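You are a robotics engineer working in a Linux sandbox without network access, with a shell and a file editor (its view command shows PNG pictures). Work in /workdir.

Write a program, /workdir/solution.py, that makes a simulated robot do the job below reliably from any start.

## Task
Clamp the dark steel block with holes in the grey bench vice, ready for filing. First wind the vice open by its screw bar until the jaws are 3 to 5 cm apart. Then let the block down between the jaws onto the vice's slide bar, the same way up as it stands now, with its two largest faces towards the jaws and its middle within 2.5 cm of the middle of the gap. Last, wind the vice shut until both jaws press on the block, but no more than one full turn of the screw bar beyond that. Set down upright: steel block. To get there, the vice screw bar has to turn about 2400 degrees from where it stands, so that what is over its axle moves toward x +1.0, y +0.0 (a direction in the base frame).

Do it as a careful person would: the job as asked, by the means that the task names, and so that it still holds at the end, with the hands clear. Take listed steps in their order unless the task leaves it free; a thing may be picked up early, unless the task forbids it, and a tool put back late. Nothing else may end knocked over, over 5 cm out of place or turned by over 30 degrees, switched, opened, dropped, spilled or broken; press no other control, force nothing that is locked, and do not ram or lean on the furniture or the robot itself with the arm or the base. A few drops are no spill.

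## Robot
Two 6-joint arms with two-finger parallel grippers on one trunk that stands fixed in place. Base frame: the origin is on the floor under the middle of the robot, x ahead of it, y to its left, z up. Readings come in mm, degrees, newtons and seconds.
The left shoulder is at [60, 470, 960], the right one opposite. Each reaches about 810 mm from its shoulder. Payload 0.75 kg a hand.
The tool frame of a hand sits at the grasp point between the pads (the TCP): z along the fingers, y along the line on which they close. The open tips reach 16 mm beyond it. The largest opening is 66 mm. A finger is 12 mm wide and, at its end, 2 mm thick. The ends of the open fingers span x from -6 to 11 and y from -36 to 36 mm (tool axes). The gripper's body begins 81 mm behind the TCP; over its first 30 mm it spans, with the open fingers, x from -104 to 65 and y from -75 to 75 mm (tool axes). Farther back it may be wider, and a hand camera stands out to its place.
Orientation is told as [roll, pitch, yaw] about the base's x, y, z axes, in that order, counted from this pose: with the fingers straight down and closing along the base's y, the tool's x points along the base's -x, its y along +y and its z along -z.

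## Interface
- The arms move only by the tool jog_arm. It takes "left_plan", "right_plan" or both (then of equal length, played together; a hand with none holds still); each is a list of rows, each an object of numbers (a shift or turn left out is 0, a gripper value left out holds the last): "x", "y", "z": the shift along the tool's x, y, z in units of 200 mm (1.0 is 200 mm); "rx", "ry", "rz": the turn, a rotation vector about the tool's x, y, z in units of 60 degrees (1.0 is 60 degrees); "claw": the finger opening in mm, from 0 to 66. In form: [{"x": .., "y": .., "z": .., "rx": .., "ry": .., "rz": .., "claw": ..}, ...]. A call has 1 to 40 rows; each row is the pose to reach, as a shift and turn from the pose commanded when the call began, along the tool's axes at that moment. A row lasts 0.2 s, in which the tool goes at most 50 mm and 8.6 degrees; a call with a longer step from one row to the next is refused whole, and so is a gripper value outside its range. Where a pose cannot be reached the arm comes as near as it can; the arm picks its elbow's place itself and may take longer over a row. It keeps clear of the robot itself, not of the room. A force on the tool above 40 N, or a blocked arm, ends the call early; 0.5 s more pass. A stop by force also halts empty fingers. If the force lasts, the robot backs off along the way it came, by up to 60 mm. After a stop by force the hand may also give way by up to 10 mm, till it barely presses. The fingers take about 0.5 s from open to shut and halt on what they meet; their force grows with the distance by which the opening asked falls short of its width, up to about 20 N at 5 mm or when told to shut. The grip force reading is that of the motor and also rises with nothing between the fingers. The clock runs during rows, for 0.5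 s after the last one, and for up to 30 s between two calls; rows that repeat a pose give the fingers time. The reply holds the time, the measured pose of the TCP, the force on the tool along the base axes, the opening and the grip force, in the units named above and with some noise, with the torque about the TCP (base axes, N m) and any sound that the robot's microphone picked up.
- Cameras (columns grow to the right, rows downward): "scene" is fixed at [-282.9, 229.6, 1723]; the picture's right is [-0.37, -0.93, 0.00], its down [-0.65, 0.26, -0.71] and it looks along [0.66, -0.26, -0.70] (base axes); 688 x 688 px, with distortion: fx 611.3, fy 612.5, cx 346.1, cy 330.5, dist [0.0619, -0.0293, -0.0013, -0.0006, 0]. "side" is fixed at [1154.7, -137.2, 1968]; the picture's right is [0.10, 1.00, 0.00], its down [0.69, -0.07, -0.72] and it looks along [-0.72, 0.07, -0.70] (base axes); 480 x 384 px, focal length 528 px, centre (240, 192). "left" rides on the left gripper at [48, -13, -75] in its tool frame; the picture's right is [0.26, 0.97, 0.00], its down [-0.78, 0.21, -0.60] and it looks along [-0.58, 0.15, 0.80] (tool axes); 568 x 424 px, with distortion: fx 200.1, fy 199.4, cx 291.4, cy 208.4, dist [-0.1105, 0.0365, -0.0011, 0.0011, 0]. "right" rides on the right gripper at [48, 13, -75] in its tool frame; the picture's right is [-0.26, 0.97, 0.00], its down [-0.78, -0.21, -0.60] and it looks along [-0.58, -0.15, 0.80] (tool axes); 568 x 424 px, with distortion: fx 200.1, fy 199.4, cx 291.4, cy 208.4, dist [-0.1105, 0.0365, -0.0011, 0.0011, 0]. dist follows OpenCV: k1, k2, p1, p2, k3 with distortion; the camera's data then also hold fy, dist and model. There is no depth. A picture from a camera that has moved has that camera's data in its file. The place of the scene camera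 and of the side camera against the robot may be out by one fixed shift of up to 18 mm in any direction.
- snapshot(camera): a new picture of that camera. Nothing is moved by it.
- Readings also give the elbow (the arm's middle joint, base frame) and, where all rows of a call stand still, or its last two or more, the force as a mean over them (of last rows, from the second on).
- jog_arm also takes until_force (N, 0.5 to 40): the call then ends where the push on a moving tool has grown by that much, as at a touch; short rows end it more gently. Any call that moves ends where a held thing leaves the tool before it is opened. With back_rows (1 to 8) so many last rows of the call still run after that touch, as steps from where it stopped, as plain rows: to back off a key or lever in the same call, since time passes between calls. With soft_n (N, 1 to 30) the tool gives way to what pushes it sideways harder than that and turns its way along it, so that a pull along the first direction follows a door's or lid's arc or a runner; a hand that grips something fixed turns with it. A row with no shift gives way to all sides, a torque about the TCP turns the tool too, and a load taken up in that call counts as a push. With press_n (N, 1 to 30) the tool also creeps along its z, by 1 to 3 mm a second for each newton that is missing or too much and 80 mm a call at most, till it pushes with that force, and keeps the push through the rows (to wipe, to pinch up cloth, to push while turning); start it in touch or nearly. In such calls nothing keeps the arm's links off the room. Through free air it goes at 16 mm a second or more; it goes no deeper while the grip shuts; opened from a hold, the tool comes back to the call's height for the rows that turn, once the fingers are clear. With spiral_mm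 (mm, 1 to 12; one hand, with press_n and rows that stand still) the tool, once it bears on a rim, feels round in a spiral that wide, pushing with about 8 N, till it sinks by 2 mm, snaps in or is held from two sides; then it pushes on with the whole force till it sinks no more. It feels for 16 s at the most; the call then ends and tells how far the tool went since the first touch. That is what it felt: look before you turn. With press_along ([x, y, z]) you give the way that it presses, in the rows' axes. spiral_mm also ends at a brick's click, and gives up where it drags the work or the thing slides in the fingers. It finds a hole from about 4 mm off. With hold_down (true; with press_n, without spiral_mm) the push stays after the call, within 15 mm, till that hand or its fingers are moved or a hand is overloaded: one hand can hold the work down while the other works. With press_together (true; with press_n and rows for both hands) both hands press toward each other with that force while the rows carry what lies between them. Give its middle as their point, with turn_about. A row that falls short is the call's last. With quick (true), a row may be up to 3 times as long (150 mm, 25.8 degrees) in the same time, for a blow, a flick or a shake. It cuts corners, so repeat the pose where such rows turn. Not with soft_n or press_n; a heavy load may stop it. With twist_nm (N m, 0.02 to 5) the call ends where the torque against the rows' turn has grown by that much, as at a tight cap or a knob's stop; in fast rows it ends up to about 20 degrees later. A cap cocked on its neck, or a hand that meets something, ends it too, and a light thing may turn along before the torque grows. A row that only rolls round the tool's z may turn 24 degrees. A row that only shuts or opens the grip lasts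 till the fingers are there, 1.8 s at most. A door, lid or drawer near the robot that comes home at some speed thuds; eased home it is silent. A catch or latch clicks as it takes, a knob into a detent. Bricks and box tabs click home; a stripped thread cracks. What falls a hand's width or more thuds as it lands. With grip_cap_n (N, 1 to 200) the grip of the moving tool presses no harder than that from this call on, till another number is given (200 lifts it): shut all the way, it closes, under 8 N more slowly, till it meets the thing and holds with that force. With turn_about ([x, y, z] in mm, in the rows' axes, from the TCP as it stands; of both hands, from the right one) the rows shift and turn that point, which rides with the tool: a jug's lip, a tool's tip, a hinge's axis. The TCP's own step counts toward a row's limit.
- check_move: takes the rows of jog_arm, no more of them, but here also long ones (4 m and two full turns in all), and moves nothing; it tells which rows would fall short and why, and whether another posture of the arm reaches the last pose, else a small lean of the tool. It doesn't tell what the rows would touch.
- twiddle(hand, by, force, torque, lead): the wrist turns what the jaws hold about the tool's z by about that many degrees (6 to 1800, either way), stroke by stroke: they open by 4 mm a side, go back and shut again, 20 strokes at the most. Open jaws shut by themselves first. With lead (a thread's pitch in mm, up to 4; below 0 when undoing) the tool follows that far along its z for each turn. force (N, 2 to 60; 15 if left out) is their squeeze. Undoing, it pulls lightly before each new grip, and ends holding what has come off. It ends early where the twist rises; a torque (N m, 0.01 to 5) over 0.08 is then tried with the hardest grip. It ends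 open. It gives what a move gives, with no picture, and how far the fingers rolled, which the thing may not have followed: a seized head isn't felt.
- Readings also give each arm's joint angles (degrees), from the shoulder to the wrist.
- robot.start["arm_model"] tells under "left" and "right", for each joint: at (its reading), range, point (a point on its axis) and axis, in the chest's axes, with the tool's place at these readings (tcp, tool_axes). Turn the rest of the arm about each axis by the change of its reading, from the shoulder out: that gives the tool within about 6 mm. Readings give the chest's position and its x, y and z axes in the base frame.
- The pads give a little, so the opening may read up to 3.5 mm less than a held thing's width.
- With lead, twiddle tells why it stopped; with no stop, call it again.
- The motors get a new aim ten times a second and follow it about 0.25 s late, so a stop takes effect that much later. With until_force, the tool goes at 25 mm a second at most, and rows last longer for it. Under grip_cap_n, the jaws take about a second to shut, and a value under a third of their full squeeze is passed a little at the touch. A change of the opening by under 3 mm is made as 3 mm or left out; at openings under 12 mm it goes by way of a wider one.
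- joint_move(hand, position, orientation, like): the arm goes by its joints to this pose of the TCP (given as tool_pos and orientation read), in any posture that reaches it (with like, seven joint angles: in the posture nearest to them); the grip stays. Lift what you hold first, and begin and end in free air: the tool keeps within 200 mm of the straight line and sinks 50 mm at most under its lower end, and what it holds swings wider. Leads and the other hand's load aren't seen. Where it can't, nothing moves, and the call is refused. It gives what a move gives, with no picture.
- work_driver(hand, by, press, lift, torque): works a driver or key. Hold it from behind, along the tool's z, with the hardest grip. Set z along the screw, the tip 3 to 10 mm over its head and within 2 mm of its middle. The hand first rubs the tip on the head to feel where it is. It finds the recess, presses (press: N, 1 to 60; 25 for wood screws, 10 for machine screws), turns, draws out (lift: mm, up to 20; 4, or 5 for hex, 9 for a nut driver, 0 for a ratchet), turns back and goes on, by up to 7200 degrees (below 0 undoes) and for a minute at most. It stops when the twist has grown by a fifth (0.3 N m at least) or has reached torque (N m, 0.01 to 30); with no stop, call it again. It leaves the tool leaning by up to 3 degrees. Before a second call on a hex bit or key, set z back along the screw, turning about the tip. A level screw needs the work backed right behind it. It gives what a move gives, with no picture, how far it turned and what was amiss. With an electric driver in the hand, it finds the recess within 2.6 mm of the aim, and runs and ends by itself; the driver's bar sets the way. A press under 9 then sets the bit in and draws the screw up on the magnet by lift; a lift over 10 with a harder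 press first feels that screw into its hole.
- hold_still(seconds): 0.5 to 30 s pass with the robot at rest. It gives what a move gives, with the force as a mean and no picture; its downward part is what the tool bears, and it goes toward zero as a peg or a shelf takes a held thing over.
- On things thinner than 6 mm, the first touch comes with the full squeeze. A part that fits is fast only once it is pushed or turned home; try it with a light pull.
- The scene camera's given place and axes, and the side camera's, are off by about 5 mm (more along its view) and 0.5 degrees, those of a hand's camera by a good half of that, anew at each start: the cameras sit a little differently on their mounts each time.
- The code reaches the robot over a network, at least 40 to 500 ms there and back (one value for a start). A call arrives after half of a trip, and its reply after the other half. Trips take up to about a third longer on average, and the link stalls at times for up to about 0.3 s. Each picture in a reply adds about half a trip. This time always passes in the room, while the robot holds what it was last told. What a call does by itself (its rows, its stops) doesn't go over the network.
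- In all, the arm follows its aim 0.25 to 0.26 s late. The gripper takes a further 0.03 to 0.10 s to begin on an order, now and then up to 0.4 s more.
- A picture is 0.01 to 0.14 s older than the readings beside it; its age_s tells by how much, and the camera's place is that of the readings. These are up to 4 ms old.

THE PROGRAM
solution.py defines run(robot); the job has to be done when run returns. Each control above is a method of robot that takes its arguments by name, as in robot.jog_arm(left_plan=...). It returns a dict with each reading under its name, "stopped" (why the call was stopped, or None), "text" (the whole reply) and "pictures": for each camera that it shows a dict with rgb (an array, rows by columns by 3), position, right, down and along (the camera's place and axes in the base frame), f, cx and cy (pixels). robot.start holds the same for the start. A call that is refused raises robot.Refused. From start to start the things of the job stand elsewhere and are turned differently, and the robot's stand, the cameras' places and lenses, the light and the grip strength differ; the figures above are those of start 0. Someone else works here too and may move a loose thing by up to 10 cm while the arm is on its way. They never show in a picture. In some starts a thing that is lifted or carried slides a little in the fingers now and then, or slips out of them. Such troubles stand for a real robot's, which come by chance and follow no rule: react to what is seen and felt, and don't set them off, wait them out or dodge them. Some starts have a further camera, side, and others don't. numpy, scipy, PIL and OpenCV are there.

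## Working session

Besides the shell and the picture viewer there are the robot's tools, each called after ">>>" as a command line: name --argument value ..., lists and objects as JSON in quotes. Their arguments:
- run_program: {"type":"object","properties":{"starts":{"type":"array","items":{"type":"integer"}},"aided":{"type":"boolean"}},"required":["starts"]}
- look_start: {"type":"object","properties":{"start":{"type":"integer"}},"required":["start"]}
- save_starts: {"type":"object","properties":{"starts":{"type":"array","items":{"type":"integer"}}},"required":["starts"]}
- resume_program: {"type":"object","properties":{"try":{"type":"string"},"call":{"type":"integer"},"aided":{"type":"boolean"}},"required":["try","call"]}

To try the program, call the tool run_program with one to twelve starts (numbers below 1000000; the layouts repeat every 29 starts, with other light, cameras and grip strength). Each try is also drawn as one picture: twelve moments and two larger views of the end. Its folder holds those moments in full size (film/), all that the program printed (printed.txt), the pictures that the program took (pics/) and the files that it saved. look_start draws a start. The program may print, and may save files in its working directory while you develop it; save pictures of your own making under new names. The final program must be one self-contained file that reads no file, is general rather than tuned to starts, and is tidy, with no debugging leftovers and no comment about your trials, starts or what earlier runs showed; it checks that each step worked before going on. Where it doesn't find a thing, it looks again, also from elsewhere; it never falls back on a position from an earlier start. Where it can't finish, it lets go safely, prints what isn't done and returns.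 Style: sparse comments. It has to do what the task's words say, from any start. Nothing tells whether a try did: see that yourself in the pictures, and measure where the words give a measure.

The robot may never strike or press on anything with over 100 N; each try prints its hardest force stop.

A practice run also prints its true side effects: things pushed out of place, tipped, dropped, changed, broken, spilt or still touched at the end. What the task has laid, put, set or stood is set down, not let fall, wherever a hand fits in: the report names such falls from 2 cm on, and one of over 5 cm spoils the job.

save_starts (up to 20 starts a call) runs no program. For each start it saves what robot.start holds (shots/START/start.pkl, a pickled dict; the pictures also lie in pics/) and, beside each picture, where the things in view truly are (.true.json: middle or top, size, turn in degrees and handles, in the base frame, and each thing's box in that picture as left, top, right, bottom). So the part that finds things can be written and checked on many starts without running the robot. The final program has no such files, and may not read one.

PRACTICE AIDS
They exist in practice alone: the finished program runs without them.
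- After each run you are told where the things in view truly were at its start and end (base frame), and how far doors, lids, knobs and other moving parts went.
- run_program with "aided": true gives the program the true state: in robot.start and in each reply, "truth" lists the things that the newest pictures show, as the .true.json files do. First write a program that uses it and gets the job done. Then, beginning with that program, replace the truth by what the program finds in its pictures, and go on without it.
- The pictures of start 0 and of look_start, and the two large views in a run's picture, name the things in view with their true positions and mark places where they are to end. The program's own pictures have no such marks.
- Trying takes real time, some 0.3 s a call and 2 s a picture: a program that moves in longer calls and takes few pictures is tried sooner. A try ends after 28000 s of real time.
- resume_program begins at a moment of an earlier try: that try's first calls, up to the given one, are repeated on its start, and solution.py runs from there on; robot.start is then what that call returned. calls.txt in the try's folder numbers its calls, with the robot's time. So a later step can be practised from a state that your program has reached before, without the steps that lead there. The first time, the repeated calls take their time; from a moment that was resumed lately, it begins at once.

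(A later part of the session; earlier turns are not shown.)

```bash
cd /workdir; cat job.py
```

```text
from arm import *
# ---
OPEN_TRAVEL = 46.4
CLAMP_TRAVEL = BLOCK[1] - SHUT_GAP
HUB_GRIP, HUB_CLEAR = -79, -120
FACING = np.array([[0., 1, 0], [0, 0, 1], [1, 0, 0]])
ELBOW_UP = [35, 31, 0, 120, 121, 74, 25]
LOOKOUTS = (370, 330, 1140), (330, 160, 1140), (400, 480, 1140)
FINGER_DEPTH = 9
PINCH = np.array([0, 0, BLOCK[2] / 2 - FINGER_DEPTH])


def level(pose):
    """The pose stood upright, heading away from the robot."""
    return rigid(pose[:3, 3], about(2, np.degrees(np.arctan(pose[1, 0] / pose[0, 0]))))


def raised(pose, height):
    return rigid([0, 0, height]) @ pose


class Job:
    def __init__(self, robot):
        self.robot = robot
        self.left, self.right = Arm(robot, 'left'), Arm(robot, 'right')
        self.vice = {}
        self.travel = self.angle = 0.
        self.block = self.held = None

    # Looking

    def views(self):
        for place in (None, *LOOKOUTS):
            if place:
                self.left.move(rigid(place, DOWN), opening=66)
                yield self.left.look()
            for camera in ('scene', 'side'):
                if camera in self.robot.start['pictures']:
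                    yield View(self.robot.snapshot(camera=camera)['pictures'][camera])

    def find(self, name, build, height, yaws, pitch, least):
        for view in self.views():
            state, quality = locate(view, build, height, yaws, pitch)
            if quality > least:
                return level(to_pose(state))
        raise Trouble(f'the {name} was not found')

    def find_vice(self):
        pose = self.find('vice', lambda: vice(self.travel, self.angle), WORKTOP + AXIS_HEIGHT, range(-24, 25, 8), 6, .48)
        self.vice = {self.left: pose, self.right: pose}

    def sight_vice(self, arm, mm, degrees, view=None, slack=.01):
        """Updates the vice's pose as this arm knows it; gives the picture and the model's state."""
        for widen in (1, 1.5, 2.5):
            view = view or arm.look()
            prior = np.r_[to_state(self.vice[arm]), self.travel, self.angle]
            state, quality = search(view, vice, prior, spreads(mm * widen, degrees * widen, slack, 5), 3)
            if quality > .4:
                self.vice[arm] = to_pose(state)
                return view, state
            view = None
        raise Trouble('the vice is not where it was expected')

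    def sight_bar(self, mm, degrees):
        view, state = self.sight_vice(self.right, mm, degrees)
        state[7] = bar_angle(view, state)
        state, quality = refine(view, vice, state, state, spreads(mm, degrees, .01, 5))
        if quality < .45:
            raise Trouble('the screw bar is not in sight')
        self.vice[self.right] = to_pose(state)
        self.turned(state[7] - self.angle)

    def sight_gap(self):
        """Looks down on the vice with the left hand and checks the counted travel of the jaw."""
        arm = self.left
        arm.move(arm.drawn_in(level(self.vice[arm]) @ rigid([-40, 10 - self.travel / 2, 170], about(1, -10) @ DOWN)), opening=66)
        view, state = self.sight_vice(arm, 16, 3, slack=3)
        if abs(state[6] - self.travel) > 1.2:
            self.travel = state[6]
        return view

    def sight_block(self, mm, degrees):
        view = self.left.look()
        view.screens += posed(vice, np.r_[to_state(self.vice[self.left]), self.travel, self.angle])
        state, quality = search(view, block, to_state(self.block), spreads(mm, degrees), 6)
        if quality < .62:
            raise Trouble('the block is not where it was expected')
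        self.block = to_pose(state)

    def holding(self):
        return self.held is not None and abs(self.left.opening - BLOCK[1]) < 4

    def sight_held(self):
        """Finds the block in the fingers. It hangs plumb between them, so only its pinched spot and pitch count."""
        arm = self.left
        view = arm.look()
        state, quality = search(view, block, to_state(arm.pose @ self.held), spreads([4, 2, 4], [3, 5, 2]), 4)
        if quality < .5 or not self.holding():
            raise Trouble('the block is not in the hand')
        held = inv(arm.pose) @ to_pose(state)
        pitch = np.degrees(np.arctan2(held[2, 0], -held[0, 0]))
        self.held = rigid((held @ rigid(PINCH))[:3, 3], DOWN @ about(1, pitch)) @ rigid(-PINCH)
        view.screens.append(posed(block, state)[0])
        return view

    def sight_seated(self):
        """Where the block's middle is from its seat, and how many degrees it is turned."""
        view = self.sight_gap()
        view.screens += posed(vice, np.r_[to_state(self.vice[self.left]), self.travel, self.angle])
        state, quality = search(view, block, to_state(self.seat()), spreads([8, 5, 3], [5, 3, 4]), 6)
        if quality < .5:
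            raise Trouble('the block is not seen between the jaws')
        return (inv(self.seat()) @ to_pose(state))[:3, 3], apart(self.seat(), to_pose(state))[1]

    # The screw

    def turned(self, degrees):
        self.angle += degrees
        self.travel += degrees * LEAD / 360

    def at_screw(self, y, roll, z=0):
        """A pose of the right hand on the screw's axis; with no roll its camera is on top."""
        return self.vice[self.right] @ rigid([0, y - self.travel, z], about(1, roll) @ FACING) @ rigid([-2, 0, 0])

    def roll_now(self):
        return np.degrees(to_state(inv(self.at_screw(0, 0)) @ self.right.pose)[5])

    def first_roll(self, way):
        """The roll at which the fingers close across the bar with most of a half turn before them."""
        return way * ((way * (self.angle - 90) + 110) % 180 - 110)

    def face_screw(self):
        arm = self.right
        if apart(arm.pose, self.at_screw(-200, 0))[0] > 150:
            arm.swing(self.at_screw(-270, 0, 70), ELBOW_UP)
            self.sight_vice(arm, 20, 3.5)
        arm.move(self.at_screw(-160, 0, 15), opening=66)
        self.sight_bar(7, 1.5)

    def get_ready(self, way):
        arm, roll = self.right, self.first_roll(way)
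        if abs(roll - self.roll_now()) > 10:
            arm.roll(roll - self.roll_now(), pace=22)
        if apart(arm.pose, self.at_screw(HUB_CLEAR, roll))[0] > 12:
            arm.move(self.at_screw(HUB_CLEAR, roll))
        self.sight_bar(3, 1)

    def stroke(self, degrees, **options):
        """Takes the bar by its middle, turns it by at most half a turn and lets go; tells if the bar resisted."""
        arm, way, before = self.right, np.sign(degrees), self.angle
        roll = self.roll_now() + (self.angle - self.roll_now()) % 180 - 90
        if way * roll > 75 or abs(roll - self.roll_now()) > 20:
            self.get_ready(way)
            roll = self.roll_now() + (self.angle - self.roll_now()) % 180 - 90
        arm.move(self.at_screw(HUB_CLEAR + 15, roll), self.at_screw(HUB_GRIP, roll))
        arm.settle(self.at_screw(HUB_GRIP, roll), [3.5, 5, 3.5])
        arm.grip(0)
        if not 25 < arm.opening < 34:
            raise Trouble('the hand missed the screw bar')
        by, roll = way * min(abs(degrees), 100 - way * roll, 179), self.roll_now()
        arm.roll(by, -by * LEAD / 360, may_stop=True, **options)
        resisted, rolled = bool(arm.stopped), self.roll_now() - roll
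        self.turned(rolled)
        arm.move(self.at_screw(HUB_CLEAR, self.roll_now()), opening=66)
        self.get_ready(way)
        return resisted or abs(rolled) - abs(self.angle - before) > 30

    def wind_to(self, travel, **options):
        way, stuck = np.sign(travel - self.travel), 0
        self.get_ready(way)
        while way * (travel - self.travel) > .15:
            before = self.travel
            self.stroke((travel - self.travel) * 360 / LEAD, **options)
            stuck = stuck + 1 if way * (self.travel - before) < .08 else 0
            if stuck == 2:
                raise Trouble('the screw bar does not turn')

    # The block

    def seat(self):
        return self.vice[self.left] @ rigid([0, -self.travel / 2, SLIDE_TOP + BLOCK[2] / 2])

    def plan_grasp(self):
        """The grasp with the least slant at which the arm can lift the block and get it down between the jaws."""
        for slant in range(0, 40, 2):
            rotation = about(1, -slant) @ DOWN
            grasp = rigid(PINCH - rotation @ [5, 0, 14], rotation)
            places = self.seat() @ rigid([-55, 0, 80]), raised(self.seat(), 15), raised(self.block, 60)
            if all(self.left.reaches(place @ grasp) for place in places):
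                return grasp
        raise Trouble('the block or the vice is out of reach')

    def pick(self):
        arm = self.left
        height = self.vice[arm][2, 3] - AXIS_HEIGHT + BLOCK[2] / 2
        self.block = self.find('block', block, height, range(-90, 90, 10), 4, .62)
        arm.move(arm.drawn_in(raised(self.block @ self.plan_grasp(), 145)), opening=66)
        self.sight_block(18, 4)
        grasp = self.plan_grasp()
        for height, mm in ((55, 5), (20, 3)):
            arm.move(raised(self.block @ grasp, height), opening=42)
            self.sight_block(mm, 1.5)
        arm.settle(raised(self.block @ grasp, 20), [3, 2, 4])
        arm.move(self.block @ grasp, pace=8)
        self.sight_block(2, 1)
        arm.settle(self.block @ grasp, [2, 1.2, 1.5])
        arm.grip(0)
        self.held = inv(arm.pose) @ self.block
        if not self.holding():
            raise Trouble('the hand missed the block')
        arm.move(raised(arm.pose, 25), pace=8)
        self.sight_held()

    def over_seat(self, height, x=0):
        return self.left.drawn_in(self.seat() @ rigid([x, 0, height]) @ inv(self.held))

    def let_down(self):
        arm = self.left
        high = self.over_seat(92)
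        arm.move(arm.drawn_in(raised(arm.pose, high[2, 3] - arm.pose[2, 3])), high)
        self.sight_vice(arm, 8, 2, self.sight_held())
        for height in (74, 35, 15):
            arm.move(self.over_seat(height), pace=10)
            arm.settle(self.over_seat(height), [4, 2.5, 5])
            self.sight_vice(arm, 3, 1, self.sight_held())
        for _ in range(3):
            arm.settle(self.over_seat(15), [2.5, 1, 4])
            down = self.over_seat(-2)
            arm.move(down, pace=3, may_stop=True)
            self.sight_vice(arm, 2, 1, self.sight_held())
            _, aside, above = (inv(self.seat()) @ arm.pose @ self.held)[:3, 3]
            if above < 2 or above < 9 and abs(aside) < 1.2:
                break
            arm.move(self.over_seat(15), pace=5, start=down)
        else:
            raise Trouble('the block does not go down between the jaws')
        clear, high = self.over_seat(25), self.over_seat(80)
        arm.move(clear, high, pace=5, opening=BLOCK[1] + 4, start=down)
        self.held = None

    def put_back(self):
        arm = self.left
        home = self.block @ inv(self.held)
        if apart(arm.pose, home)[0] > 60:
            height = self.over_seat(92)[2, 3]
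            arm.move(*(arm.drawn_in(raised(pose, height - pose[2, 3])) for pose in (arm.pose, home)), pace=15)
        arm.move(raised(home, 20))
        arm.settle(raised(home, 20), 3)
        arm.move(raised(home, -3), pace=4, may_stop=True)

    # The steps

    def stand_clear(self):
        left, right = self.left, self.right
        if self.holding():
            self.put_back()
        self.held = None
        if self.vice:
            height = self.vice[left][2, 3] + 170 - left.pose[2, 3]
            if height > 15:
                left.move(raised(left.pose, 25), left.drawn_in(raised(left.pose, max(height, 25))), pace=12,
                          opening=min(max(left.opening + 4, BLOCK[1] + 4), 66), may_stop=True)
            if apart(right.pose, self.at_screw(HUB_GRIP, 0))[0] < 90:
                right.move(self.at_screw(-190, self.roll_now()), opening=66, may_stop=True)

    def open_vice(self):
        self.find_vice()
        self.sight_gap()
        self.face_screw()
        self.wind_to(OPEN_TRAVEL)
        self.sight_gap()
        if abs(self.travel - OPEN_TRAVEL) > .7:
            raise Trouble(f'the jaws are {self.travel + SHUT_GAP:.0f} mm apart')

    def load_vice(self):
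        self.pick()
        self.let_down()
        offset, turned = self.sight_seated()
        if abs(offset[0]) > 20 or turned > 30:
            raise Trouble('the block does not stand on the slide bar')

    def clamp(self):
        self.face_screw()
        self.wind_to(CLAMP_TRAVEL + .6, twist_nm=1.)
        while not self.stroke(-90, pace=5, twist_nm=.9):
            if self.travel < CLAMP_TRAVEL - 2:
                raise Trouble('the jaws do not meet the block')
        offset, turned = self.sight_seated()
        if abs(self.travel - CLAMP_TRAVEL) > 1.5 or abs(offset[0]) > 23 or abs(offset[2]) > 5 or turned > 8:
            raise Trouble('the block is not square between the jaws')


def attempt(job, step, times):
    for _ in range(times):
        try:
            step()
            return True
        except (Trouble, job.robot.Refused) as trouble:
            print(f'Trouble: {trouble}')
            try:
                job.stand_clear()
            except (Trouble, job.robot.Refused) as trouble:
                print(f'Trouble in letting go: {trouble}')
    return False


def run(robot):
    job = Job(robot)
    steps = [('wind the vice open', job.open_vice, 3),
             ('set the block between the jaws', job.load_vice, 6),
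             ('wind the vice shut on the block', job.clamp, 3),
             ('take the hands clear', job.stand_clear, 2)]
    for k, (_, step, times) in enumerate(steps):
        if not attempt(job, step, times):
            print('Not done:', '; '.join(name for name, _, _ in steps[k:]))
            return
    print('The block is clamped in the vice.')
```

```bash
cd /workdir; cat vis.py things.py; cat devwrap.py
```

```text
import re

import cv2
import numpy as np
from numpy.linalg import inv, norm
from scipy.spatial.transform import Rotation as Rot


def unit(v):
    v = np.asarray(v, float)
    return v / np.maximum(norm(v, axis=-1, keepdims=True), 1e-9)


def turn(vector):
    return Rot.from_rotvec(vector).as_matrix()


def about(axis, degrees):
    return turn(np.eye(3)[axis] * np.radians(degrees))


def rigid(position=(0, 0, 0), rotation=np.eye(3)):
    pose = np.eye(4)
    pose[:3, :3], pose[:3, 3] = rotation, position
    return pose


def to_pose(state):
    return rigid(state[:3], turn(state[3:6]))


def to_state(pose):
    return np.r_[pose[:3, 3], Rot.from_matrix(pose[:3, :3]).as_rotvec()]


def apart(a, b):
    """Distance in mm and angle in degrees between two poses."""
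    step = to_state(inv(a) @ b)
    return np.array([norm(step[:3]), np.degrees(norm(step[3:]))])


class Prism:
    """A convex outline drawn out along one axis; its edges are looked for in the pictures."""

    def __init__(self, outline, axis, low, high, finish=0):
        outline = np.array(outline, float)
        self.corners = np.vstack([np.insert(outline, axis, end, axis=1) for end in (low, high)])
        self.finish = finish

    def moved(self, shift=(0, 0, 0), rotation=np.eye(3)):
        self.corners = self.corners @ rotation.T + shift
        return self

    def edges(self):
        n = len(self.corners) // 2
        i = np.arange(n)
        return np.c_[np.r_[i, i + n, i], np.r_[(i + 1) % n, (i + 1) % n + n, i + n]]

    def planes(self):
        low, high = np.split(self.corners, 2)
        normals = np.vstack([np.cross(np.roll(low, -1, 0) - low, high - low),
                             np.cross(low[1] - low[0], low[2] - low[0]),
                             np.cross(high[1] - high[0], high[2] - high[0])])
        points = np.vstack([low, low[0], high[0]])
        normals = unit(normals) * np.sign(((points - self.corners.mean(0)) * normals).sum(1))[:, None]
        return normals, (normals * points).sum(1)


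class Wire(Prism):
    """Lines that show wherever nothing lies before them."""

    def __init__(self, corners, pairs):
        self.corners, self.pairs = np.array(corners, float), np.array(pairs)

    def edges(self):
        return self.pairs


def rect(a0, a1, b0, b1):
    return [(a0, b0), (a1, b0), (a1, b1), (a0, b1)]


def circle(radius, sides=16, a=0, b=0):
    t = np.arange(sides) * 2 * np.pi / sides
    return np.c_[a + radius * np.cos(t), b + radius * np.sin(t)]


def cast(solids, eye, rays):
    """Distance, normal and finish of the first surface that each ray meets."""
    depth, normal, finish = np.full(len(rays), np.inf), np.zeros((len(rays), 3)), np.full(len(rays), -1)
    for solid in solids:
        normals, offsets = solid.planes()
        slope = rays @ normals.T
        t = (offsets - normals @ eye) / np.where(abs(slope) < 1e-9, 1e-9, slope)
        entry = np.where(slope <= -1e-9, t, -np.inf)
        near, far = entry.max(1), np.where(slope > -1e-9, t, np.inf).min(1)
        hit = (near < far) & (near > 0) & (near < depth)
        depth[hit], normal[hit], finish[hit] = near[hit], normals[entry[hit].argmax(1)], solid.finish
    return depth, normal, finish


def visible_edges(parts, eye, spacing, screens=()):
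    """Points on the edges that show from the eye, as two corner numbers and a share of the way."""
    corners = corners_of(parts)
    starts = np.cumsum([0] + [len(s.corners) for s in parts])
    pairs = np.vstack([s.edges() + k for s, k in zip(parts, starts)])
    drawn = np.repeat([isinstance(s, Wire) for s in parts], [len(s.edges()) for s in parts])
    a, b = unit(corners[pairs[:, 0]] - eye), unit(corners[pairs[:, 1]] - eye)
    counts = np.round(norm(a - b, axis=1) / spacing).astype(int)
    pairs, drawn = np.repeat(pairs, counts, axis=0), np.repeat(drawn, counts)
    share = (np.arange(len(pairs)) - np.repeat(np.cumsum(counts) - counts, counts) + .5) / np.repeat(counts, counts)
    points, along = edge_points(corners, (pairs, share))
    rays, reach = unit(points - eye), norm(points - eye, axis=1)
    aside = unit(np.cross(rays, along)) * (.25 / reach)[:, None]
    solids = [s for s in parts if not isinstance(s, Wire)]
    (d1, n1, f1), (d2, n2, f2) = (cast(solids, eye, unit(rays + s * aside)) for s in (1, -1))
    creased = (f1 != f2) | ((n1 * n2).sum(1) < .8) | (np.maximum(d1, d2) > reach + 8)
    keep = np.where(drawn, np.minimum(d1, d2) > reach - 1, creased & (abs(np.minimum(d1, d2) - reach) < 2.5))
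    keep &= cast(screens, eye, rays)[0] > reach
    return pairs[keep], share[keep]


def edge_points(corners, samples):
    pairs, share = samples
    a, b = corners[pairs[:, 0]], corners[pairs[:, 1]]
    return a + (b - a) * share[:, None], unit(b - a)


class View:
    def __init__(self, picture):
        self.rgb = picture['rgb']
        self.eye = np.array(picture['position'], float)
        u, _, vt = np.linalg.svd(np.array([picture['right'], picture['down'], picture['along']], float).T)
        self.axes = u @ vt
        self.focal = np.array([picture['f'], picture.get('fy', picture['f'])])
        self.centre = np.array([picture['cx'], picture['cy']])
        self.dist = np.array(picture.get('dist', np.zeros(5)), float)
        self.size = np.array(self.rgb.shape[1::-1])
        self.tone = cv2.GaussianBlur(np.log(self.rgb.astype(np.float32) + 25), (0, 0), .7)
        mix = np.array([[.5, .6, .5], [1.4, 0, -1.4], [-.7, 1.4, -.7]], np.float32)
        gx, gy = (cv2.Scharr(self.tone @ mix.T, -1, *d, scale=1 / 32) for d in ((1, 0), (0, 1)))
        self.tensor = np.dstack([(gx * gx - gy * gy).sum(2), 2 * (gx * gy).sum(2)])
        self.maps, self.screens = {}, []

    def project(self, points):
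        c = (points - self.eye) @ self.axes
        z = np.maximum(c[..., 2], 1)
        x, y = c[..., 0] / z, c[..., 1] / z
        k1, k2, p1, p2, k3 = self.dist
        r = np.minimum(x * x + y * y, 4)
        gain = 1 + r * (k1 + r * (k2 + r * k3))
        u = x * gain + 2 * p1 * x * y + p2 * (r + 2 * x * x)
        v = y * gain + p1 * (r + 2 * y * y) + 2 * p2 * x * y
        return np.stack([u, v], -1) * self.focal + self.centre

    def inside(self, pixels, margin=2):
        return ((pixels > margin) & (pixels < self.size - 1 - margin)).all(-1)

    def normals(self, points, along):
        t = unit(self.project(points + along) - self.project(points))
        return np.stack([-t[..., 1], t[..., 0]], -1)

    @staticmethod
    def read(image, pixels):
        flat = pixels.reshape(pixels.shape[0], -1, 2).astype(np.float32)
        return cv2.remap(image, flat, None, cv2.INTER_LINEAR).reshape(pixels.shape[:-1] + image.shape[2:])

    @staticmethod
    def strength(tensor, normals):
        nx, ny = normals[..., 0], normals[..., 1]
        e = np.sqrt(np.maximum(2 * (tensor[..., 0] * (nx * nx - ny * ny) + tensor[..., 1] * 2 * nx * ny)
                               - norm(tensor, axis=-1), 0))
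        return e

    def edge_maps(self, slack):
        """For twelve directions: how much of an edge lies within the slack of each pixel."""
        if slack not in self.maps:
            layers = []
            for a in np.arange(12) * np.pi / 12:
                e = self.strength(self.tensor, np.array([np.cos(a), np.sin(a)], np.float32))
                e = e * e / (e * e + .04 ** 2)
                wide = cv2.GaussianBlur(e, (0, 0), slack)
                layers.append(np.sqrt(wide * min(slack, 3)) - .5 * np.sqrt(cv2.GaussianBlur(e, (0, 0), 3 * slack + 3) * min(slack, 3)))
            self.maps[slack] = np.array(layers)
        return self.maps[slack]

    def match(self, points, normals, slack):
        """Mean edge score of each set of points."""
        pixels = self.project(points)
        u, v = np.moveaxis(np.clip(np.rint(pixels), 0, self.size - 1).astype(int), -1, 0)
        layer = np.rint(np.arctan2(normals[..., 1], normals[..., 0]) * 12 / np.pi).astype(int) % 12
        return (self.edge_maps(slack)[layer, v, u] * self.inside(pixels)).mean(-1)

    def nearest_edges(self, pixels, normals, reach):
        """How far along its normal each pixel lies from the likeliest edge, and how clear that edge is."""
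        steps = np.arange(-reach - 1, reach + 1.01, .5)
        line = pixels[:, None] + steps[:, None] * normals[:, None]
        tangents = normals[:, None, ::-1] * [1, -1]
        e = self.strength(sum(self.read(self.tensor, line + k * tangents) for k in (-1.2, 0, 1.2)) / 3, normals[:, None])
        e = cv2.GaussianBlur(e, (3, 1), 0)
        before, here, after = e[:, :-2], e[:, 1:-1], e[:, 2:]
        clear = here ** 2 / (here ** 2 + .025 ** 2) * ((here >= before) & (here > after))
        best = (clear * here ** .3 * np.exp(-(steps[1:-1] / reach) ** 2)).argmax(1)
        before, here, after, clear = (q[np.arange(len(e)), best] for q in (before, here, after, clear))
        shift = steps[1:-1][best] + np.clip(.25 * (before - after) / np.minimum(before - 2 * here + after, -1e-9), -.5, .5)
        return shift, clear * self.inside(pixels)


def posed(build, state):
    """A model at a state: position, rotation vector, then the model's own variables."""
    return [s.moved(state[:3], turn(state[3:6])) for s in build(*state[6:])]


def corners_of(solids):
    return np.vstack([s.corners for s in solids])


def spreads(mm, degrees, *more):
    return np.r_[np.broadcast_to(mm, 3), np.radians(np.broadcast_to(degrees, 3)), more]


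def outline(view, build, state, pixels):
    """Visible edge points, their directions, and how the points move with each variable."""
    solids = posed(build, state)
    samples = visible_edges(solids, view.eye, pixels / view.focal[0], view.screens)
    points, along = edge_points(corners_of(solids), samples)
    keep = view.inside(view.project(points), -30)
    samples = samples[0][keep], samples[1][keep]
    points, along = points[keep], along[keep]
    slopes = [np.tile(e, (len(points), 1)) for e in np.eye(3)]
    for e in np.eye(len(state))[3:] * 1e-3:
        slopes.append((edge_points(corners_of(posed(build, state + e)), samples)[0] - points) * 1e3)
    return points, along, np.array(slopes)


def refine(view, build, state, prior, spread, reaches=(5, 3, 2)):
    """Pulls the model's edges onto the picture's; gives the state and the share of edges found."""
    for reach in reaches:
        start, along, slopes = outline(view, build, state, 3)
        if len(start) < 15:
            return state, 0.
        pixels, normals = view.project(start), view.normals(start, along)
        small = np.minimum(spread, [.1] * 3 + [1e-3] * 3 + [1e-2] * (len(state) - 6))
        jacobian = ((view.project(start + slopes * small[:, None, None]) - pixels) * normals).sum(-1).T / small
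        step = np.zeros(len(state))
        for _ in range(3):
            moved = jacobian @ step
            shift, clear = view.nearest_edges(pixels + moved[:, None] * normals, normals, reach)
            for _ in range(4):
                miss = moved + shift - jacobian @ step
                weight = clear / (1 + (miss / (.3 * reach)) ** 2) * .5
                step = np.linalg.solve(jacobian.T @ (jacobian * weight[:, None]) + np.diag(spread ** -2.),
                                       jacobian.T @ (weight * (moved + shift)) + (prior - state) / spread ** 2)
        state = state + step
    seen = view.inside(pixels)
    return state, (clear * np.exp(-(miss / 1.2) ** 2)).sum() / max(seen.sum(), .6 * len(seen))


def search(view, build, prior, spread, tries=4):
    """Random search round the prior, narrowing in on the best few states, each then refined."""
    points, along, slopes = outline(view, build, prior, 5)
    if len(points) < 15:
        return prior, 0.
    normals, random = view.normals(points, along), np.random.default_rng(0)
    slopes = slopes.reshape(len(prior), -1)

    def score(steps, slack):
        moved = points + (steps @ slopes).reshape(len(steps), -1, 3)
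        return view.match(moved, normals, slack) - .002 * ((steps / spread) ** 2).sum(1)

    steps = random.normal(size=(4000, len(prior))) * spread
    steps[:, 3:] *= .5
    steps = steps[np.argsort(-score(steps, 3))[:24]]
    for slack, scale in ((3, .3), (3, .2), (1.5, .15), (1.5, .1), (1.5, .06)):
        near = steps[:, None] + random.normal(size=(len(steps), 60, len(prior))) * spread * scale
        near[:, 0] = steps
        marks = score(near.reshape(-1, len(prior)), slack).reshape(len(steps), -1)
        steps = near[np.arange(len(steps)), marks.argmax(1)][np.argsort(-marks.max(1))]
    found = [refine(view, build, prior + step, prior, spread) for step in steps[:tries]]
    return max(found, key=lambda f: f[1])
from vis import *
# ---
WORK_AREA = 200, 680, -80, 640
WORKTOP = 880
BLOCK = np.array([76.2, 25.4, 50.8])
AXIS_HEIGHT = 46
JAW_TOP = 77.7
SLIDE_TOP = 15.3
SHUT_GAP = 2.4
LEAD = 6


def vice(travel=0, angle=0):
    """The bench vice: x along the jaws, y along the screw to the fixed jaw, the origin on the screw between the shut jaws."""
    arc = circle(19.8, 12)[:4]
    foot = np.vstack([arc + [65.4, 101.7], arc[::-1] * [-1, 1] + [-65.4, 101.7],
                      -arc + [-65.4, 11.2], arc[::-1] * [1, -1] + [65.4, 11.2]])
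    fixed = [Prism(foot, 2, -AXIS_HEIGHT, -34.7),
             Prism(rect(10.5, 115.4, -36, 22), 0, -38.4, 38.4),
             Prism([(10.5, 21), (62.1, 21), (37.5, JAW_TOP), (10.5, JAW_TOP)], 0, -38.4, 38.4),
             Prism(rect(7.7, 26.5, 51.1, JAW_TOP), 0, -71.3, 71.3),
             Prism(rect(1.5, 7.7, 54.1, JAW_TOP), 0, -71.6, 71.6, 1),
             *(Prism(circle(8.3, 12, x, 91.5), 2, -34.7, -25.2, 1) for x in (-67.3, 67.3))]
    moving = [Prism([(-9.1, -16.1), (-9.1, 46.2), (-42.2, 46.2), (-56.3, 23), (-56.3, -16.1)], 0, -36.9, 36.9),
              Prism([(-9.1, 45), (-9.1, JAW_TOP), (-34.5, JAW_TOP), (-42.2, 45)], 0, -36.9, 36.9),
              Prism(rect(-25.7, -7.5, 51.1, JAW_TOP), 0, -71.3, 71.3),
              Prism(rect(-7.5, -1.5, 54.1, JAW_TOP), 0, -71.6, 71.6, 1),
              Prism(rect(-10, 110, -18.3, SLIDE_TOP), 0, -21.4, 21.4, 1),
              Prism(circle(13.9), 1, -87.2, -56.3, 1)]
    return fixed + [s.moved([0, -travel, 0]) for s in moving] + screw_bar(travel, angle)


def screw_bar(travel, angle):
    bar = [Prism(circle(4.5, 12), 0, -72.1, 72.1, 1),
           Prism(circle(5.7, 12), 0, 72.1, 79.7, 1),
           Prism(circle(5.7, 12), 0, -79.7, -72.1, 1)]
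    return [s.moved([0, -75.1 - travel, 0], about(1, angle)) for s in bar]


def block():
    """The steel block about its middle, with its holes."""
    (x, y, z), ring = BLOCK / 2, circle(4.5, 8)
    columns, rows = np.arange(-2, 3) * 14.3, np.arange(-1, 2) * 15.9
    holes = [np.insert(ring + (c, 0), 2, s * z, axis=1) for c in columns for s in (-1, 1)]
    holes += [np.insert(ring + (c, r), 1, s * y, axis=1) for c in columns for r in rows for s in (-1, 1)]
    holes += [np.insert(ring + (0, r), 0, s * x, axis=1) for r in rows for s in (-1, 1)]
    i = np.arange(8 * len(holes))
    return [Prism(rect(-x, x, -y, y), 2, -z, z), Wire(np.vstack(holes), np.c_[i, i - i % 8 + (i + 1) % 8])]


def finger_edges(opening):
    corners = np.array([[9.4, -.9, 14.3], [.2, -1.4, 12.3], [17.7, 19.4, -29.4],
                        [-17.5, 3.5, -37.1], [3, .6, -5.4], [-8.8, 3.8, -38.3]]) + [0, opening / 2, 0]
    return [Wire(corners * [1, s, 1], [(0, 1), (0, 2), (1, 3), (4, 5)]) for s in (-1, 1)]


def finger_screens(opening):
    """Rather more than the fingers fill, in the tool's frame."""
    screens = []
    for side in (-1, 1):
        finger = Prism([(-3, 21), (-3, -70), (50, -70), (45, -25), (5, 21)], 0, -14, 12)
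        finger.corners[finger.corners[:, 2] < 0, 0] *= 1.5
        screens.append(finger.moved([0, opening / 2, 0]).moved(rotation=np.diag([1, side, 1])))
    return screens


def sweep(view, build, height, yaws, pitch, keep=2):
    """Tries a model upright all over the work area; gives the likeliest states that lie apart."""
    tile = np.arange(-60, 60, pitch) + pitch / 2
    shifts = np.array([(x, y, 0) for x in tile for y in tile])
    marks, states = [], []
    for x in range(WORK_AREA[0] + 60, WORK_AREA[1], 120):
        for y in range(WORK_AREA[2] + 60, WORK_AREA[3], 120):
            for yaw in np.radians(yaws):
                state = np.array([x, y, height, 0, 0, yaw])
                parts = posed(build, state)
                points, along = edge_points(corners_of(parts), visible_edges(parts, view.eye, 3 / view.focal[0]))
                if len(points) > 15:
                    marks.append(view.match(points + shifts[:, None], view.normals(points, along), 1.5))
                    states.append(state + np.c_[shifts, 0 * shifts])
    if not marks:
        return []
    states = np.vstack(states)[np.argsort(-np.concatenate(marks))]
    best = []
    while len(best) < keep and len(states):
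        best.append(states[0])
        states = states[np.linalg.norm(states[:, :3] - states[0, :3], axis=1) > 25]
    return best


def locate(view, build, height, yaws, pitch):
    """The best place for a model anywhere on the bench within the arms' reach, and its quality."""
    spread = spreads([2 * pitch, 2 * pitch, 3 * pitch], [2, 2, 5])
    found = [search(view, build, state, spread, 3) for state in sweep(view, build, height, yaws, pitch)]
    return max(found, key=lambda f: f[1], default=(None, 0))


def bar_angle(view, state):
    """The angle, within a quarter turn of the state's, at which the screw bar shows best."""
    screens = view.screens + posed(vice, state)[:-3]

    def score(angle):
        parts = posed(screw_bar, np.r_[state[:7], angle])
        points, along = edge_points(corners_of(parts), visible_edges(parts, view.eye, 5 / view.focal[0], screens))
        return view.match(points, view.normals(points, along), 1.5) * len(points) ** .5 if len(points) else 0
    return max(state[7] + np.arange(-90, 90, 2.5), key=score)


# ---- development only
import pickle, time
_LOG = []
def _draw(v, S, size=440):
    sm = visible_edges(S, v.eye, 2 / v.focal[0], v.screens); P, T = edge_points(corners_of(S), sm); uv = v.project(P); uv = uv[v.inside(uv)]
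    if len(uv) < 3: return v.rgb.copy()
    lo = np.maximum(uv.min(0) - 25, 0).astype(int); hi = np.minimum(uv.max(0) + 25, v.size).astype(int)
    k = size / max(hi - lo)
    im = cv2.resize(v.rgb[lo[1]:hi[1], lo[0]:hi[0]], None, fx=k, fy=k, interpolation=cv2.INTER_CUBIC)
    for u in (uv - lo + .5) * k: cv2.circle(im, (int(u[0]), int(u[1])), 1 if k > 2.5 else 0, (255, 0, 0), -1)
    return im
_f = open('trace.txt', 'w'); _g = open('texts.txt', 'w'); _n = [0]
import warnings; warnings.simplefilter('ignore')
def _r(a, d=1): return ' '.join(f'{x:.{d}f}' for x in np.ravel(a))
def _t(*a): print(*a, file=_f, flush=True)
_search = search
def search(view, build, prior, spread, *a, **k):
    x, q = _search(view, build, prior, spread, *a, **k)
    _n[0] += 1
    _t(f'  fit{_n[0]:03d} {build.__name__} q={q:.2f} at', _r(x[:3]), '|', _r(np.degrees(x[3:6])), '|', _r(x[6:]), ' d', _r(x[:3] - prior[:3]), '|', _r(np.degrees(x[3:6] - prior[3:6])), '|', _r(x[6:] - prior[6:]))
    cv2.imwrite(f'fit{_n[0]:03d}.jpg', _draw(view, posed(build, x))[..., ::-1])
    return x, q
_move = Arm.move
def _mv(self, *g, **k):
    r = _move(self, *g, **k)
    e = to_state(inv(g[-1]) @ self.pose)
    _t('     miss(tool)', _r(e[:3]), '|', _r(np.degrees(e[3:])))
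    return r
Arm.move = _mv
class _Spy:
    def __init__(s, r): s.r = r; s.start = r.start; s.Refused = r.Refused; s.n = 0
    def __getattr__(s, name):
        def call(**k):
            r = getattr(s.r, name)(**k); s.n += 1
            if name != 'snapshot': print(s.n, name, {a: b if not a.endswith('plan') else [[round(x, 3) for x in w.values()] for w in b] for a, b in k.items()}, '\n', r['text'], file=_g, flush=True)
            h = 'left' if 'left_plan' in k or k.get('hand') == 'left' else 'right'
            if name == 'snapshot':
                _t(s.n, 'snap', k['camera'], [(t['name'][:10], t.get('now', (t['centre'], t.get('yaw'), t.get('tilt')))) for t in r.get('truth', [])] or '')
            elif h + '_tool_pos' in r:
                _t(s.n, name[:5], h[0], len(k.get(h + '_plan', [])), f"t{r['time_s']:.0f}", _r(r[h + '_tool_pos']), '|', _r(r[h + '_orientation']), '| F', _r(r[h + '_force'], 0), '| T', _r(r[h + '_torque'], 2), '| o', r[h + '_opening'], r[h + '_grasp_force'], (r['stopped'] or '')[:110], ' '.join(l for l in r['text'].splitlines() if 'sound' in l.lower() or 'heard' in l.lower()))
            return r
        return call
for _name, _fn in list(vars(Job).items()):
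    if callable(_fn) and _name not in ('__init__', 'at_screw', 'seat', 'sight_vice', 'roll_now', 'first_roll', 'turned', 'holding', 'over_seat', 'views'):
        def _w(fn, name):
            def w(self, *a, **k):
                _t('>', name, *[round(x, 1) for x in a if isinstance(x, (int, float))])
                r = fn(self, *a, **k)
                if name == 'sight_held':
                    _t('     held', _r(self.held[:3, 3]), '|', _r(Rot.from_matrix(DOWN @ self.held[:3, :3]).as_rotvec(degrees=True)))
                if name == 'sight_bar': _t(f'     bar {self.angle:.1f} travel {self.travel:.2f}')
                if name == 'sight_seated': _t('     seated', _r(r[0]), _r(r[1])); print('seated', _r(r[0]), '|', _r(r[1]), f'travel {self.travel:.2f}')
                if name == 'plan_grasp': _t('     slant', _r(np.degrees(np.arcsin(r[0, 2]))))
                return r
            return w
        setattr(Job, _name, _w(_fn, _name))
_sv = Job.sight_vice
def _sv2(self, arm, *a, **k):
    r = _sv(self, arm, *a, **k)
    if arm is self.left and getattr(self, 'held', None) is not None:
        e = to_state(inv(self.seat()) @ arm.pose @ self.held); _t('     block-seat', _r(e[:3]), '|', _r(np.degrees(e[3:])))
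    return r
Job.sight_vice = _sv2
_print = print
def print(*a, **k):
    _print(*a, **k)
    if not k: _t('!!', *a)
_run = run
def run(robot):
    t = time.time()
    try: _run(_Spy(robot))
    finally: print('real', round(time.time() - t), 'cpu', round(time.process_time()))
```

>>> resume_program --try "007_start16" --call 122 --aided true

```text
start 16: the program ran to its end; ended at 356 s after 46 calls; force stops 0; side effects: steel setup block was let fall 3 cm into its place; picture: runs/010_start16/film.png
truly, at the start (base frame, mm): vice screw bar middle [450.0, -27.0, 926.0], turned to -0.0 degrees (shut 0.0, open 200.0); steel setup block middle [487.0, 331.0, 905.0], turned 0.0 degrees; vice jaw middle [450.0, 48.0, 950.0], slid to -0.0 (shut 0.0, open 80.0)
truly, at the end (base frame, mm): vice screw bar middle [450.0, -74.0, 926.0], turned to 2782.2 degrees (shut 0.0, open 200.0); steel setup block middle [449.0, 23.0, 967.0], turned 0.0 degrees; vice jaw middle [450.0, 1.0, 950.0], slid to 46.4 (shut 0.0, open 80.0)
truly, parts that move: vice screw bar turns from 0 (shut) to 200 (open) degrees: -0 at the start, -0 to 2782.2 on the way, 2782.2 at the end; vice jaw slides from 0 (shut) to 80 (open) mm: -0 at the start, -0 to 46.4 on the way, 46.4 at the end; drill chuck turns from 0 (shut) to 360 (open) degrees: 0 at the start, 0 to 0 on the way, 0 at the end; left machine bench drawer slides from 0 (shut) to 425 (open) mm: 0 at the start, 0 to 0 on the way, 0 at the end
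['stopped', 'text', 'time_s', 'left_tool_pos', 'left_orientation', 'left_force', 'left_torque', 'left_opening', 'left_grasp_force', 'left_joint angles', 'left_elbow', 'right_tool_pos', 'right_orientation', 'right_force', 'right_torque', 'right_opening', 'right_grasp_force', 'right_joint angles', 'right_elbow', 'chest position', 'chest axes', 'taken', 'truth', 'pictures', 'arm_model'] ['left']
8 25.3 7.4 [([450.0, 22.0, 994.0], 0, 1.0)]
5 25.3 7.7 [([450.0, 22.0, 994.0], 0, 1.0)]
4 25.4 3.4 [([449.0, 22.0, 994.0], 0, 0.0)]
3 25.4 3.3 [([449.0, 22.0, 994.0], 0, 0.0)]
2.5 25.4 3.6 [([449.0, 22.0, 994.0], 0, 0.0)]
2 25.4 3.0 [([449.0, 22.0, 993.0], 0, 0.0)]
1.5 25.4 3.5 [([449.0, 22.0, 992.0], 0, 0.0)]
1 25.4 3.5 [([449.0, 22.0, 993.0], 0, 0.0)]
seated -0.3 -0.6 -1.1 | 1.2 travel 46.40
real 81 cpu 24
```

```bash
cd /workdir/runs/010_start16; cut -c1-220 trace.txt | tail -70; ls
```

```text
     miss(tool) -7.7 4.3 -21.9 | -0.4 -3.1 -2.6
> sight_held
19 snap left [('vice screw', 2782.2), ('steel setu', ([379.0, 22.0, 1084.0], 3.0, 3)), ('vice jaw', 46.4)]
  fit013 block q=0.65 at 379.4 18.7 1085.2 | -1.2 -4.1 1.4 |   d -0.3 0.2 0.3 | 0.1 0.0 0.1 | 
     held 2.6 0.9 11.5 | 0.0 23.9 0.0
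  fit014 vice q=0.69 at 453.9 38.9 929.1 | -0.1 -1.0 -1.8 | 46.4 2781.8  d -0.4 3.2 0.1 | 0.5 0.1 -0.5 | 0.0 -2.2
     block-seat -71.1 0.5 116.6 | -1.2 -3.1 3.1
20 jog_a l 6 t324 399.2 14.6 1053.8 | -0.4 -25.1 -1.6 | F 1 -2 4 | T 0.27 0.08 0.17 | o 25.1 32.6  
     miss(tool) 0.1 -0.5 1.6 | 0.3 -0.2 -0.1
> sight_held
21 snap left [('vice screw', 2782.2), ('steel setu', ([402.0, 19.0, 1041.0], 0.0, 0)), ('vice jaw', 46.4)]
  fit015 block q=0.67 at 401.8 15.7 1041.7 | -0.1 -1.1 -1.6 |   d -0.1 0.0 0.1 | 0.3 0.0 0.1 | 
     held 2.6 0.9 11.4 | 0.0 23.9 0.0
  fit016 vice q=0.63 at 453.1 40.0 929.1 | -0.1 -1.2 -1.7 | 46.4 2781.6  d -0.8 1.1 0.0 | -0.0 -0.2 0.1 | 0.0 -2.4
     block-seat -48.3 -2.7 72.9 | -0.3 0.1 -0.0
22 jog_a l 6 t327 433.9 16.8 1023.9 | -0.1 -24.7 -1.6 | F -17 25 -12 | T 0.30 0.09 0.16 | o 25.1 33.0  
     miss(tool) -0.3 0.7 0.9 | -0.0 0.4 -0.1
> sight_held
23 snap left [('vice screw', 2782.2), ('steel setu', ([436.0, 21.0, 1012.0], 0.0, 1)), ('vice jaw', 46.4)]
  fit017 block q=0.64 at 436.2 17.5 1012.1 | 0.1 -0.7 -1.5 |   d -0.0 -0.0 -0.0 | 0.2 0.1 0.1 | 
     held 2.7 0.9 11.4 | 0.0 24.0 0.0
  fit018 vice q=0.54 at 451.8 41.1 928.8 | -0.1 -1.1 -1.8 | 46.4 2782.0  d -1.3 1.1 -0.3 | -0.0 0.1 -0.1 | 0.0 -2.0
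     block-seat -13.2 -1.0 42.8 | -0.0 0.5 0.2
24 jog_a l 3 t330 448.9 17.9 1005.7 | 0.7 -25.1 -2.3 | F 5 -11 12 | T 0.52 0.63 0.22 | o 25.1 34.1  
     miss(tool) 0.1 0.6 3.9 | -0.6 0.0 0.5
25 jog_a l 2 t331 447.6 17.5 1006.6 | 0.2 -25.0 -1.3 | F -7 14 -12 | T -0.22 -0.27 -0.15 | o 25.1 33.3  
     miss(tool) 0.9 0.2 2.6 | -0.5 0.1 -0.4
> sight_held
26 snap left [('vice screw', 2782.2), ('steel setu', ([450.0, 22.0, 994.0], 1.0, 1)), ('vice jaw', 46.4)]
  fit019 block q=0.68 at 449.5 18.3 995.2 | 0.1 -1.0 -1.4 |   d -0.3 -0.2 0.3 | 0.1 -0.1 -0.2 | 
     held 2.8 0.7 11.0 | 0.0 23.9 0.0
  fit020 vice q=0.55 at 451.5 41.9 928.5 | 0.1 -0.8 -1.6 | 46.4 2786.3  d -0.3 0.8 -0.3 | 0.2 0.4 0.2 | -0.0 2.3
     block-seat -0.4 -0.3 26.0 | -0.0 -0.2 0.4
27 jog_a l 3 t334 447.4 17.3 1006.8 | 0.0 -25.1 -1.2 | F 18 -25 7 | T 0.16 0.39 0.03 | o 25.3 7.4  
28 snap left [('vice screw', 2782.2), ('steel setu', ([450.0, 22.0, 994.0], 1.0, 0)), ('vice jaw', 46.4)]
!! 8 25.3 7.4 [([450.0, 22.0, 994.0], 0, 1.0)]
29 jog_a l 3 t336 447.4 17.4 1006.8 | -0.1 -25.1 -1.2 | F 17 -22 4 | T 0.18 0.29 0.05 | o 25.3 7.7  
30 snap left [('vice screw', 2782.2), ('steel setu', ([450.0, 22.0, 994.0], 1.0, 0)), ('vice jaw', 46.4)]
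!! 5 25.3 7.7 [([450.0, 22.0, 994.0], 0, 1.0)]
31 jog_a l 3 t338 447.2 17.4 1006.8 | -0.2 -25.0 -1.1 | F 8 -7 -2 | T 0.00 -0.11 -0.02 | o 25.4 3.4  
32 snap left [('vice screw', 2782.2), ('steel setu', ([449.0, 22.0, 994.0], 0.0, 0)), ('vice jaw', 46.4)]
!! 4 25.4 3.4 [([449.0, 22.0, 994.0], 0, 0.0)]
33 jog_a l 3 t340 447.1 17.4 1006.8 | -0.2 -25.0 -1.1 | F 7 -7 -2 | T 0.07 -0.11 -0.01 | o 25.4 3.3  
34 snap left [('vice screw', 2782.2), ('steel setu', ([449.0, 22.0, 994.0], 0.0, 0)), ('vice jaw', 46.4)]
!! 3 25.4 3.3 [([449.0, 22.0, 994.0], 0, 0.0)]
35 jog_a l 3 t341 447.0 17.8 1007.3 | -0.3 -24.9 -1.1 | F 7 -7 -2 | T 0.05 -0.07 0.01 | o 25.4 3.6  
36 snap left [('vice screw', 2782.2), ('steel setu', ([449.0, 22.0, 994.0], 0.0, 0)), ('vice jaw', 46.4)]
!! 2.5 25.4 3.6 [([449.0, 22.0, 994.0], 0, 0.0)]
37 jog_a l 3 t343 446.8 17.7 1007.4 | -0.3 -24.9 -1.1 | F -3 5 -9 | T -0.18 -0.27 -0.11 | o 25.4 3.0  
38 snap left [('vice screw', 2782.2), ('steel setu', ([449.0, 22.0, 993.0], 0.0, 0)), ('vice jaw', 46.4)]
!! 2 25.4 3.0 [([449.0, 22.0, 993.0], 0, 0.0)]
39 jog_a l 3 t345 446.5 17.6 1007.7 | -0.4 -24.8 -1.1 | F -3 7 -9 | T -0.12 -0.31 -0.13 | o 25.4 3.5  
40 snap left [('vice screw', 2782.2), ('steel setu', ([449.0, 22.0, 992.0], 0.0, 0)), ('vice jaw', 46.4)]
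!! 1.5 25.4 3.5 [([449.0, 22.0, 992.0], 0, 0.0)]
41 jog_a l 3 t347 446.5 17.6 1007.8 | -0.4 -24.8 -1.1 | F -1 6 -9 | T -0.10 -0.26 -0.12 | o 25.4 3.5  
42 snap left [('vice screw', 2782.2), ('steel setu', ([449.0, 22.0, 993.0], 0.0, 0)), ('vice jaw', 46.4)]
!! 1 25.4 3.5 [([449.0, 22.0, 993.0], 0, 0.0)]
43 jog_a l 3 t349 446.3 18.3 1008.5 | 0.0 -24.9 -1.4 | F -4 10 -10 | T -0.05 0.01 -0.11 | o 27.9 0.0  
44 jog_a l 18 t353 397.5 16.3 1058.9 | 0.3 -25.0 -1.5 | F 17 -29 11 | T 0.22 0.27 0.05 | o 29.4 0.0  
     miss(tool) 0.2 -1.6 1.4 | -0.3 -0.3 -0.1
> sight_seated
> sight_gap
45 jog_a l 7 t355 299.9 28.9 1101.3 | -0.7 -10.5 -1.6 | F 5 -8 -3 | T -0.13 -0.16 -0.05 | o 66.0 0.1  
     miss(tool) 0.7 -1.0 -3.0 | 0.7 -0.5 -0.0
46 snap left [('vice screw', 2782.2), ('steel setu', ([449.0, 23.0, 967.0], 0.0, 0)), ('vice jaw', 46.4)]
  fit021 vice q=0.74 at 454.2 35.7 929.0 | -0.6 -1.0 -1.3 | 46.4 2784.0  d 2.6 -6.3 0.6 | -0.7 -0.3 0.3 | 0.0 0.0
  fit022 block q=0.83 at 452.6 12.3 968.9 | -1.4 -1.8 -1.8 |   d -0.3 -0.6 -1.1 | -0.8 -0.8 -0.5 | 
     seated -0.3 -0.6 -1.1 1.2
!! seated -0.3 -0.6 -1.1 | 1.2 travel 46.40
!! real 81 cpu 24
calls.txt
film
film.png
fit001.jpg
fit002.jpg
fit003.jpg
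fit004.jpg
fit005.jpg
fit006.jpg
fit007.jpg
fit008.jpg
fit009.jpg
fit010.jpg
fit011.jpg
fit012.jpg
fit013.jpg
fit014.jpg
fit015.jpg
fit016.jpg
fit017.jpg
fit018.jpg
fit019.jpg
fit020.jpg
fit021.jpg
fit022.jpg
pics
printed.txt
solution.py
texts.txt
trace.txt
```

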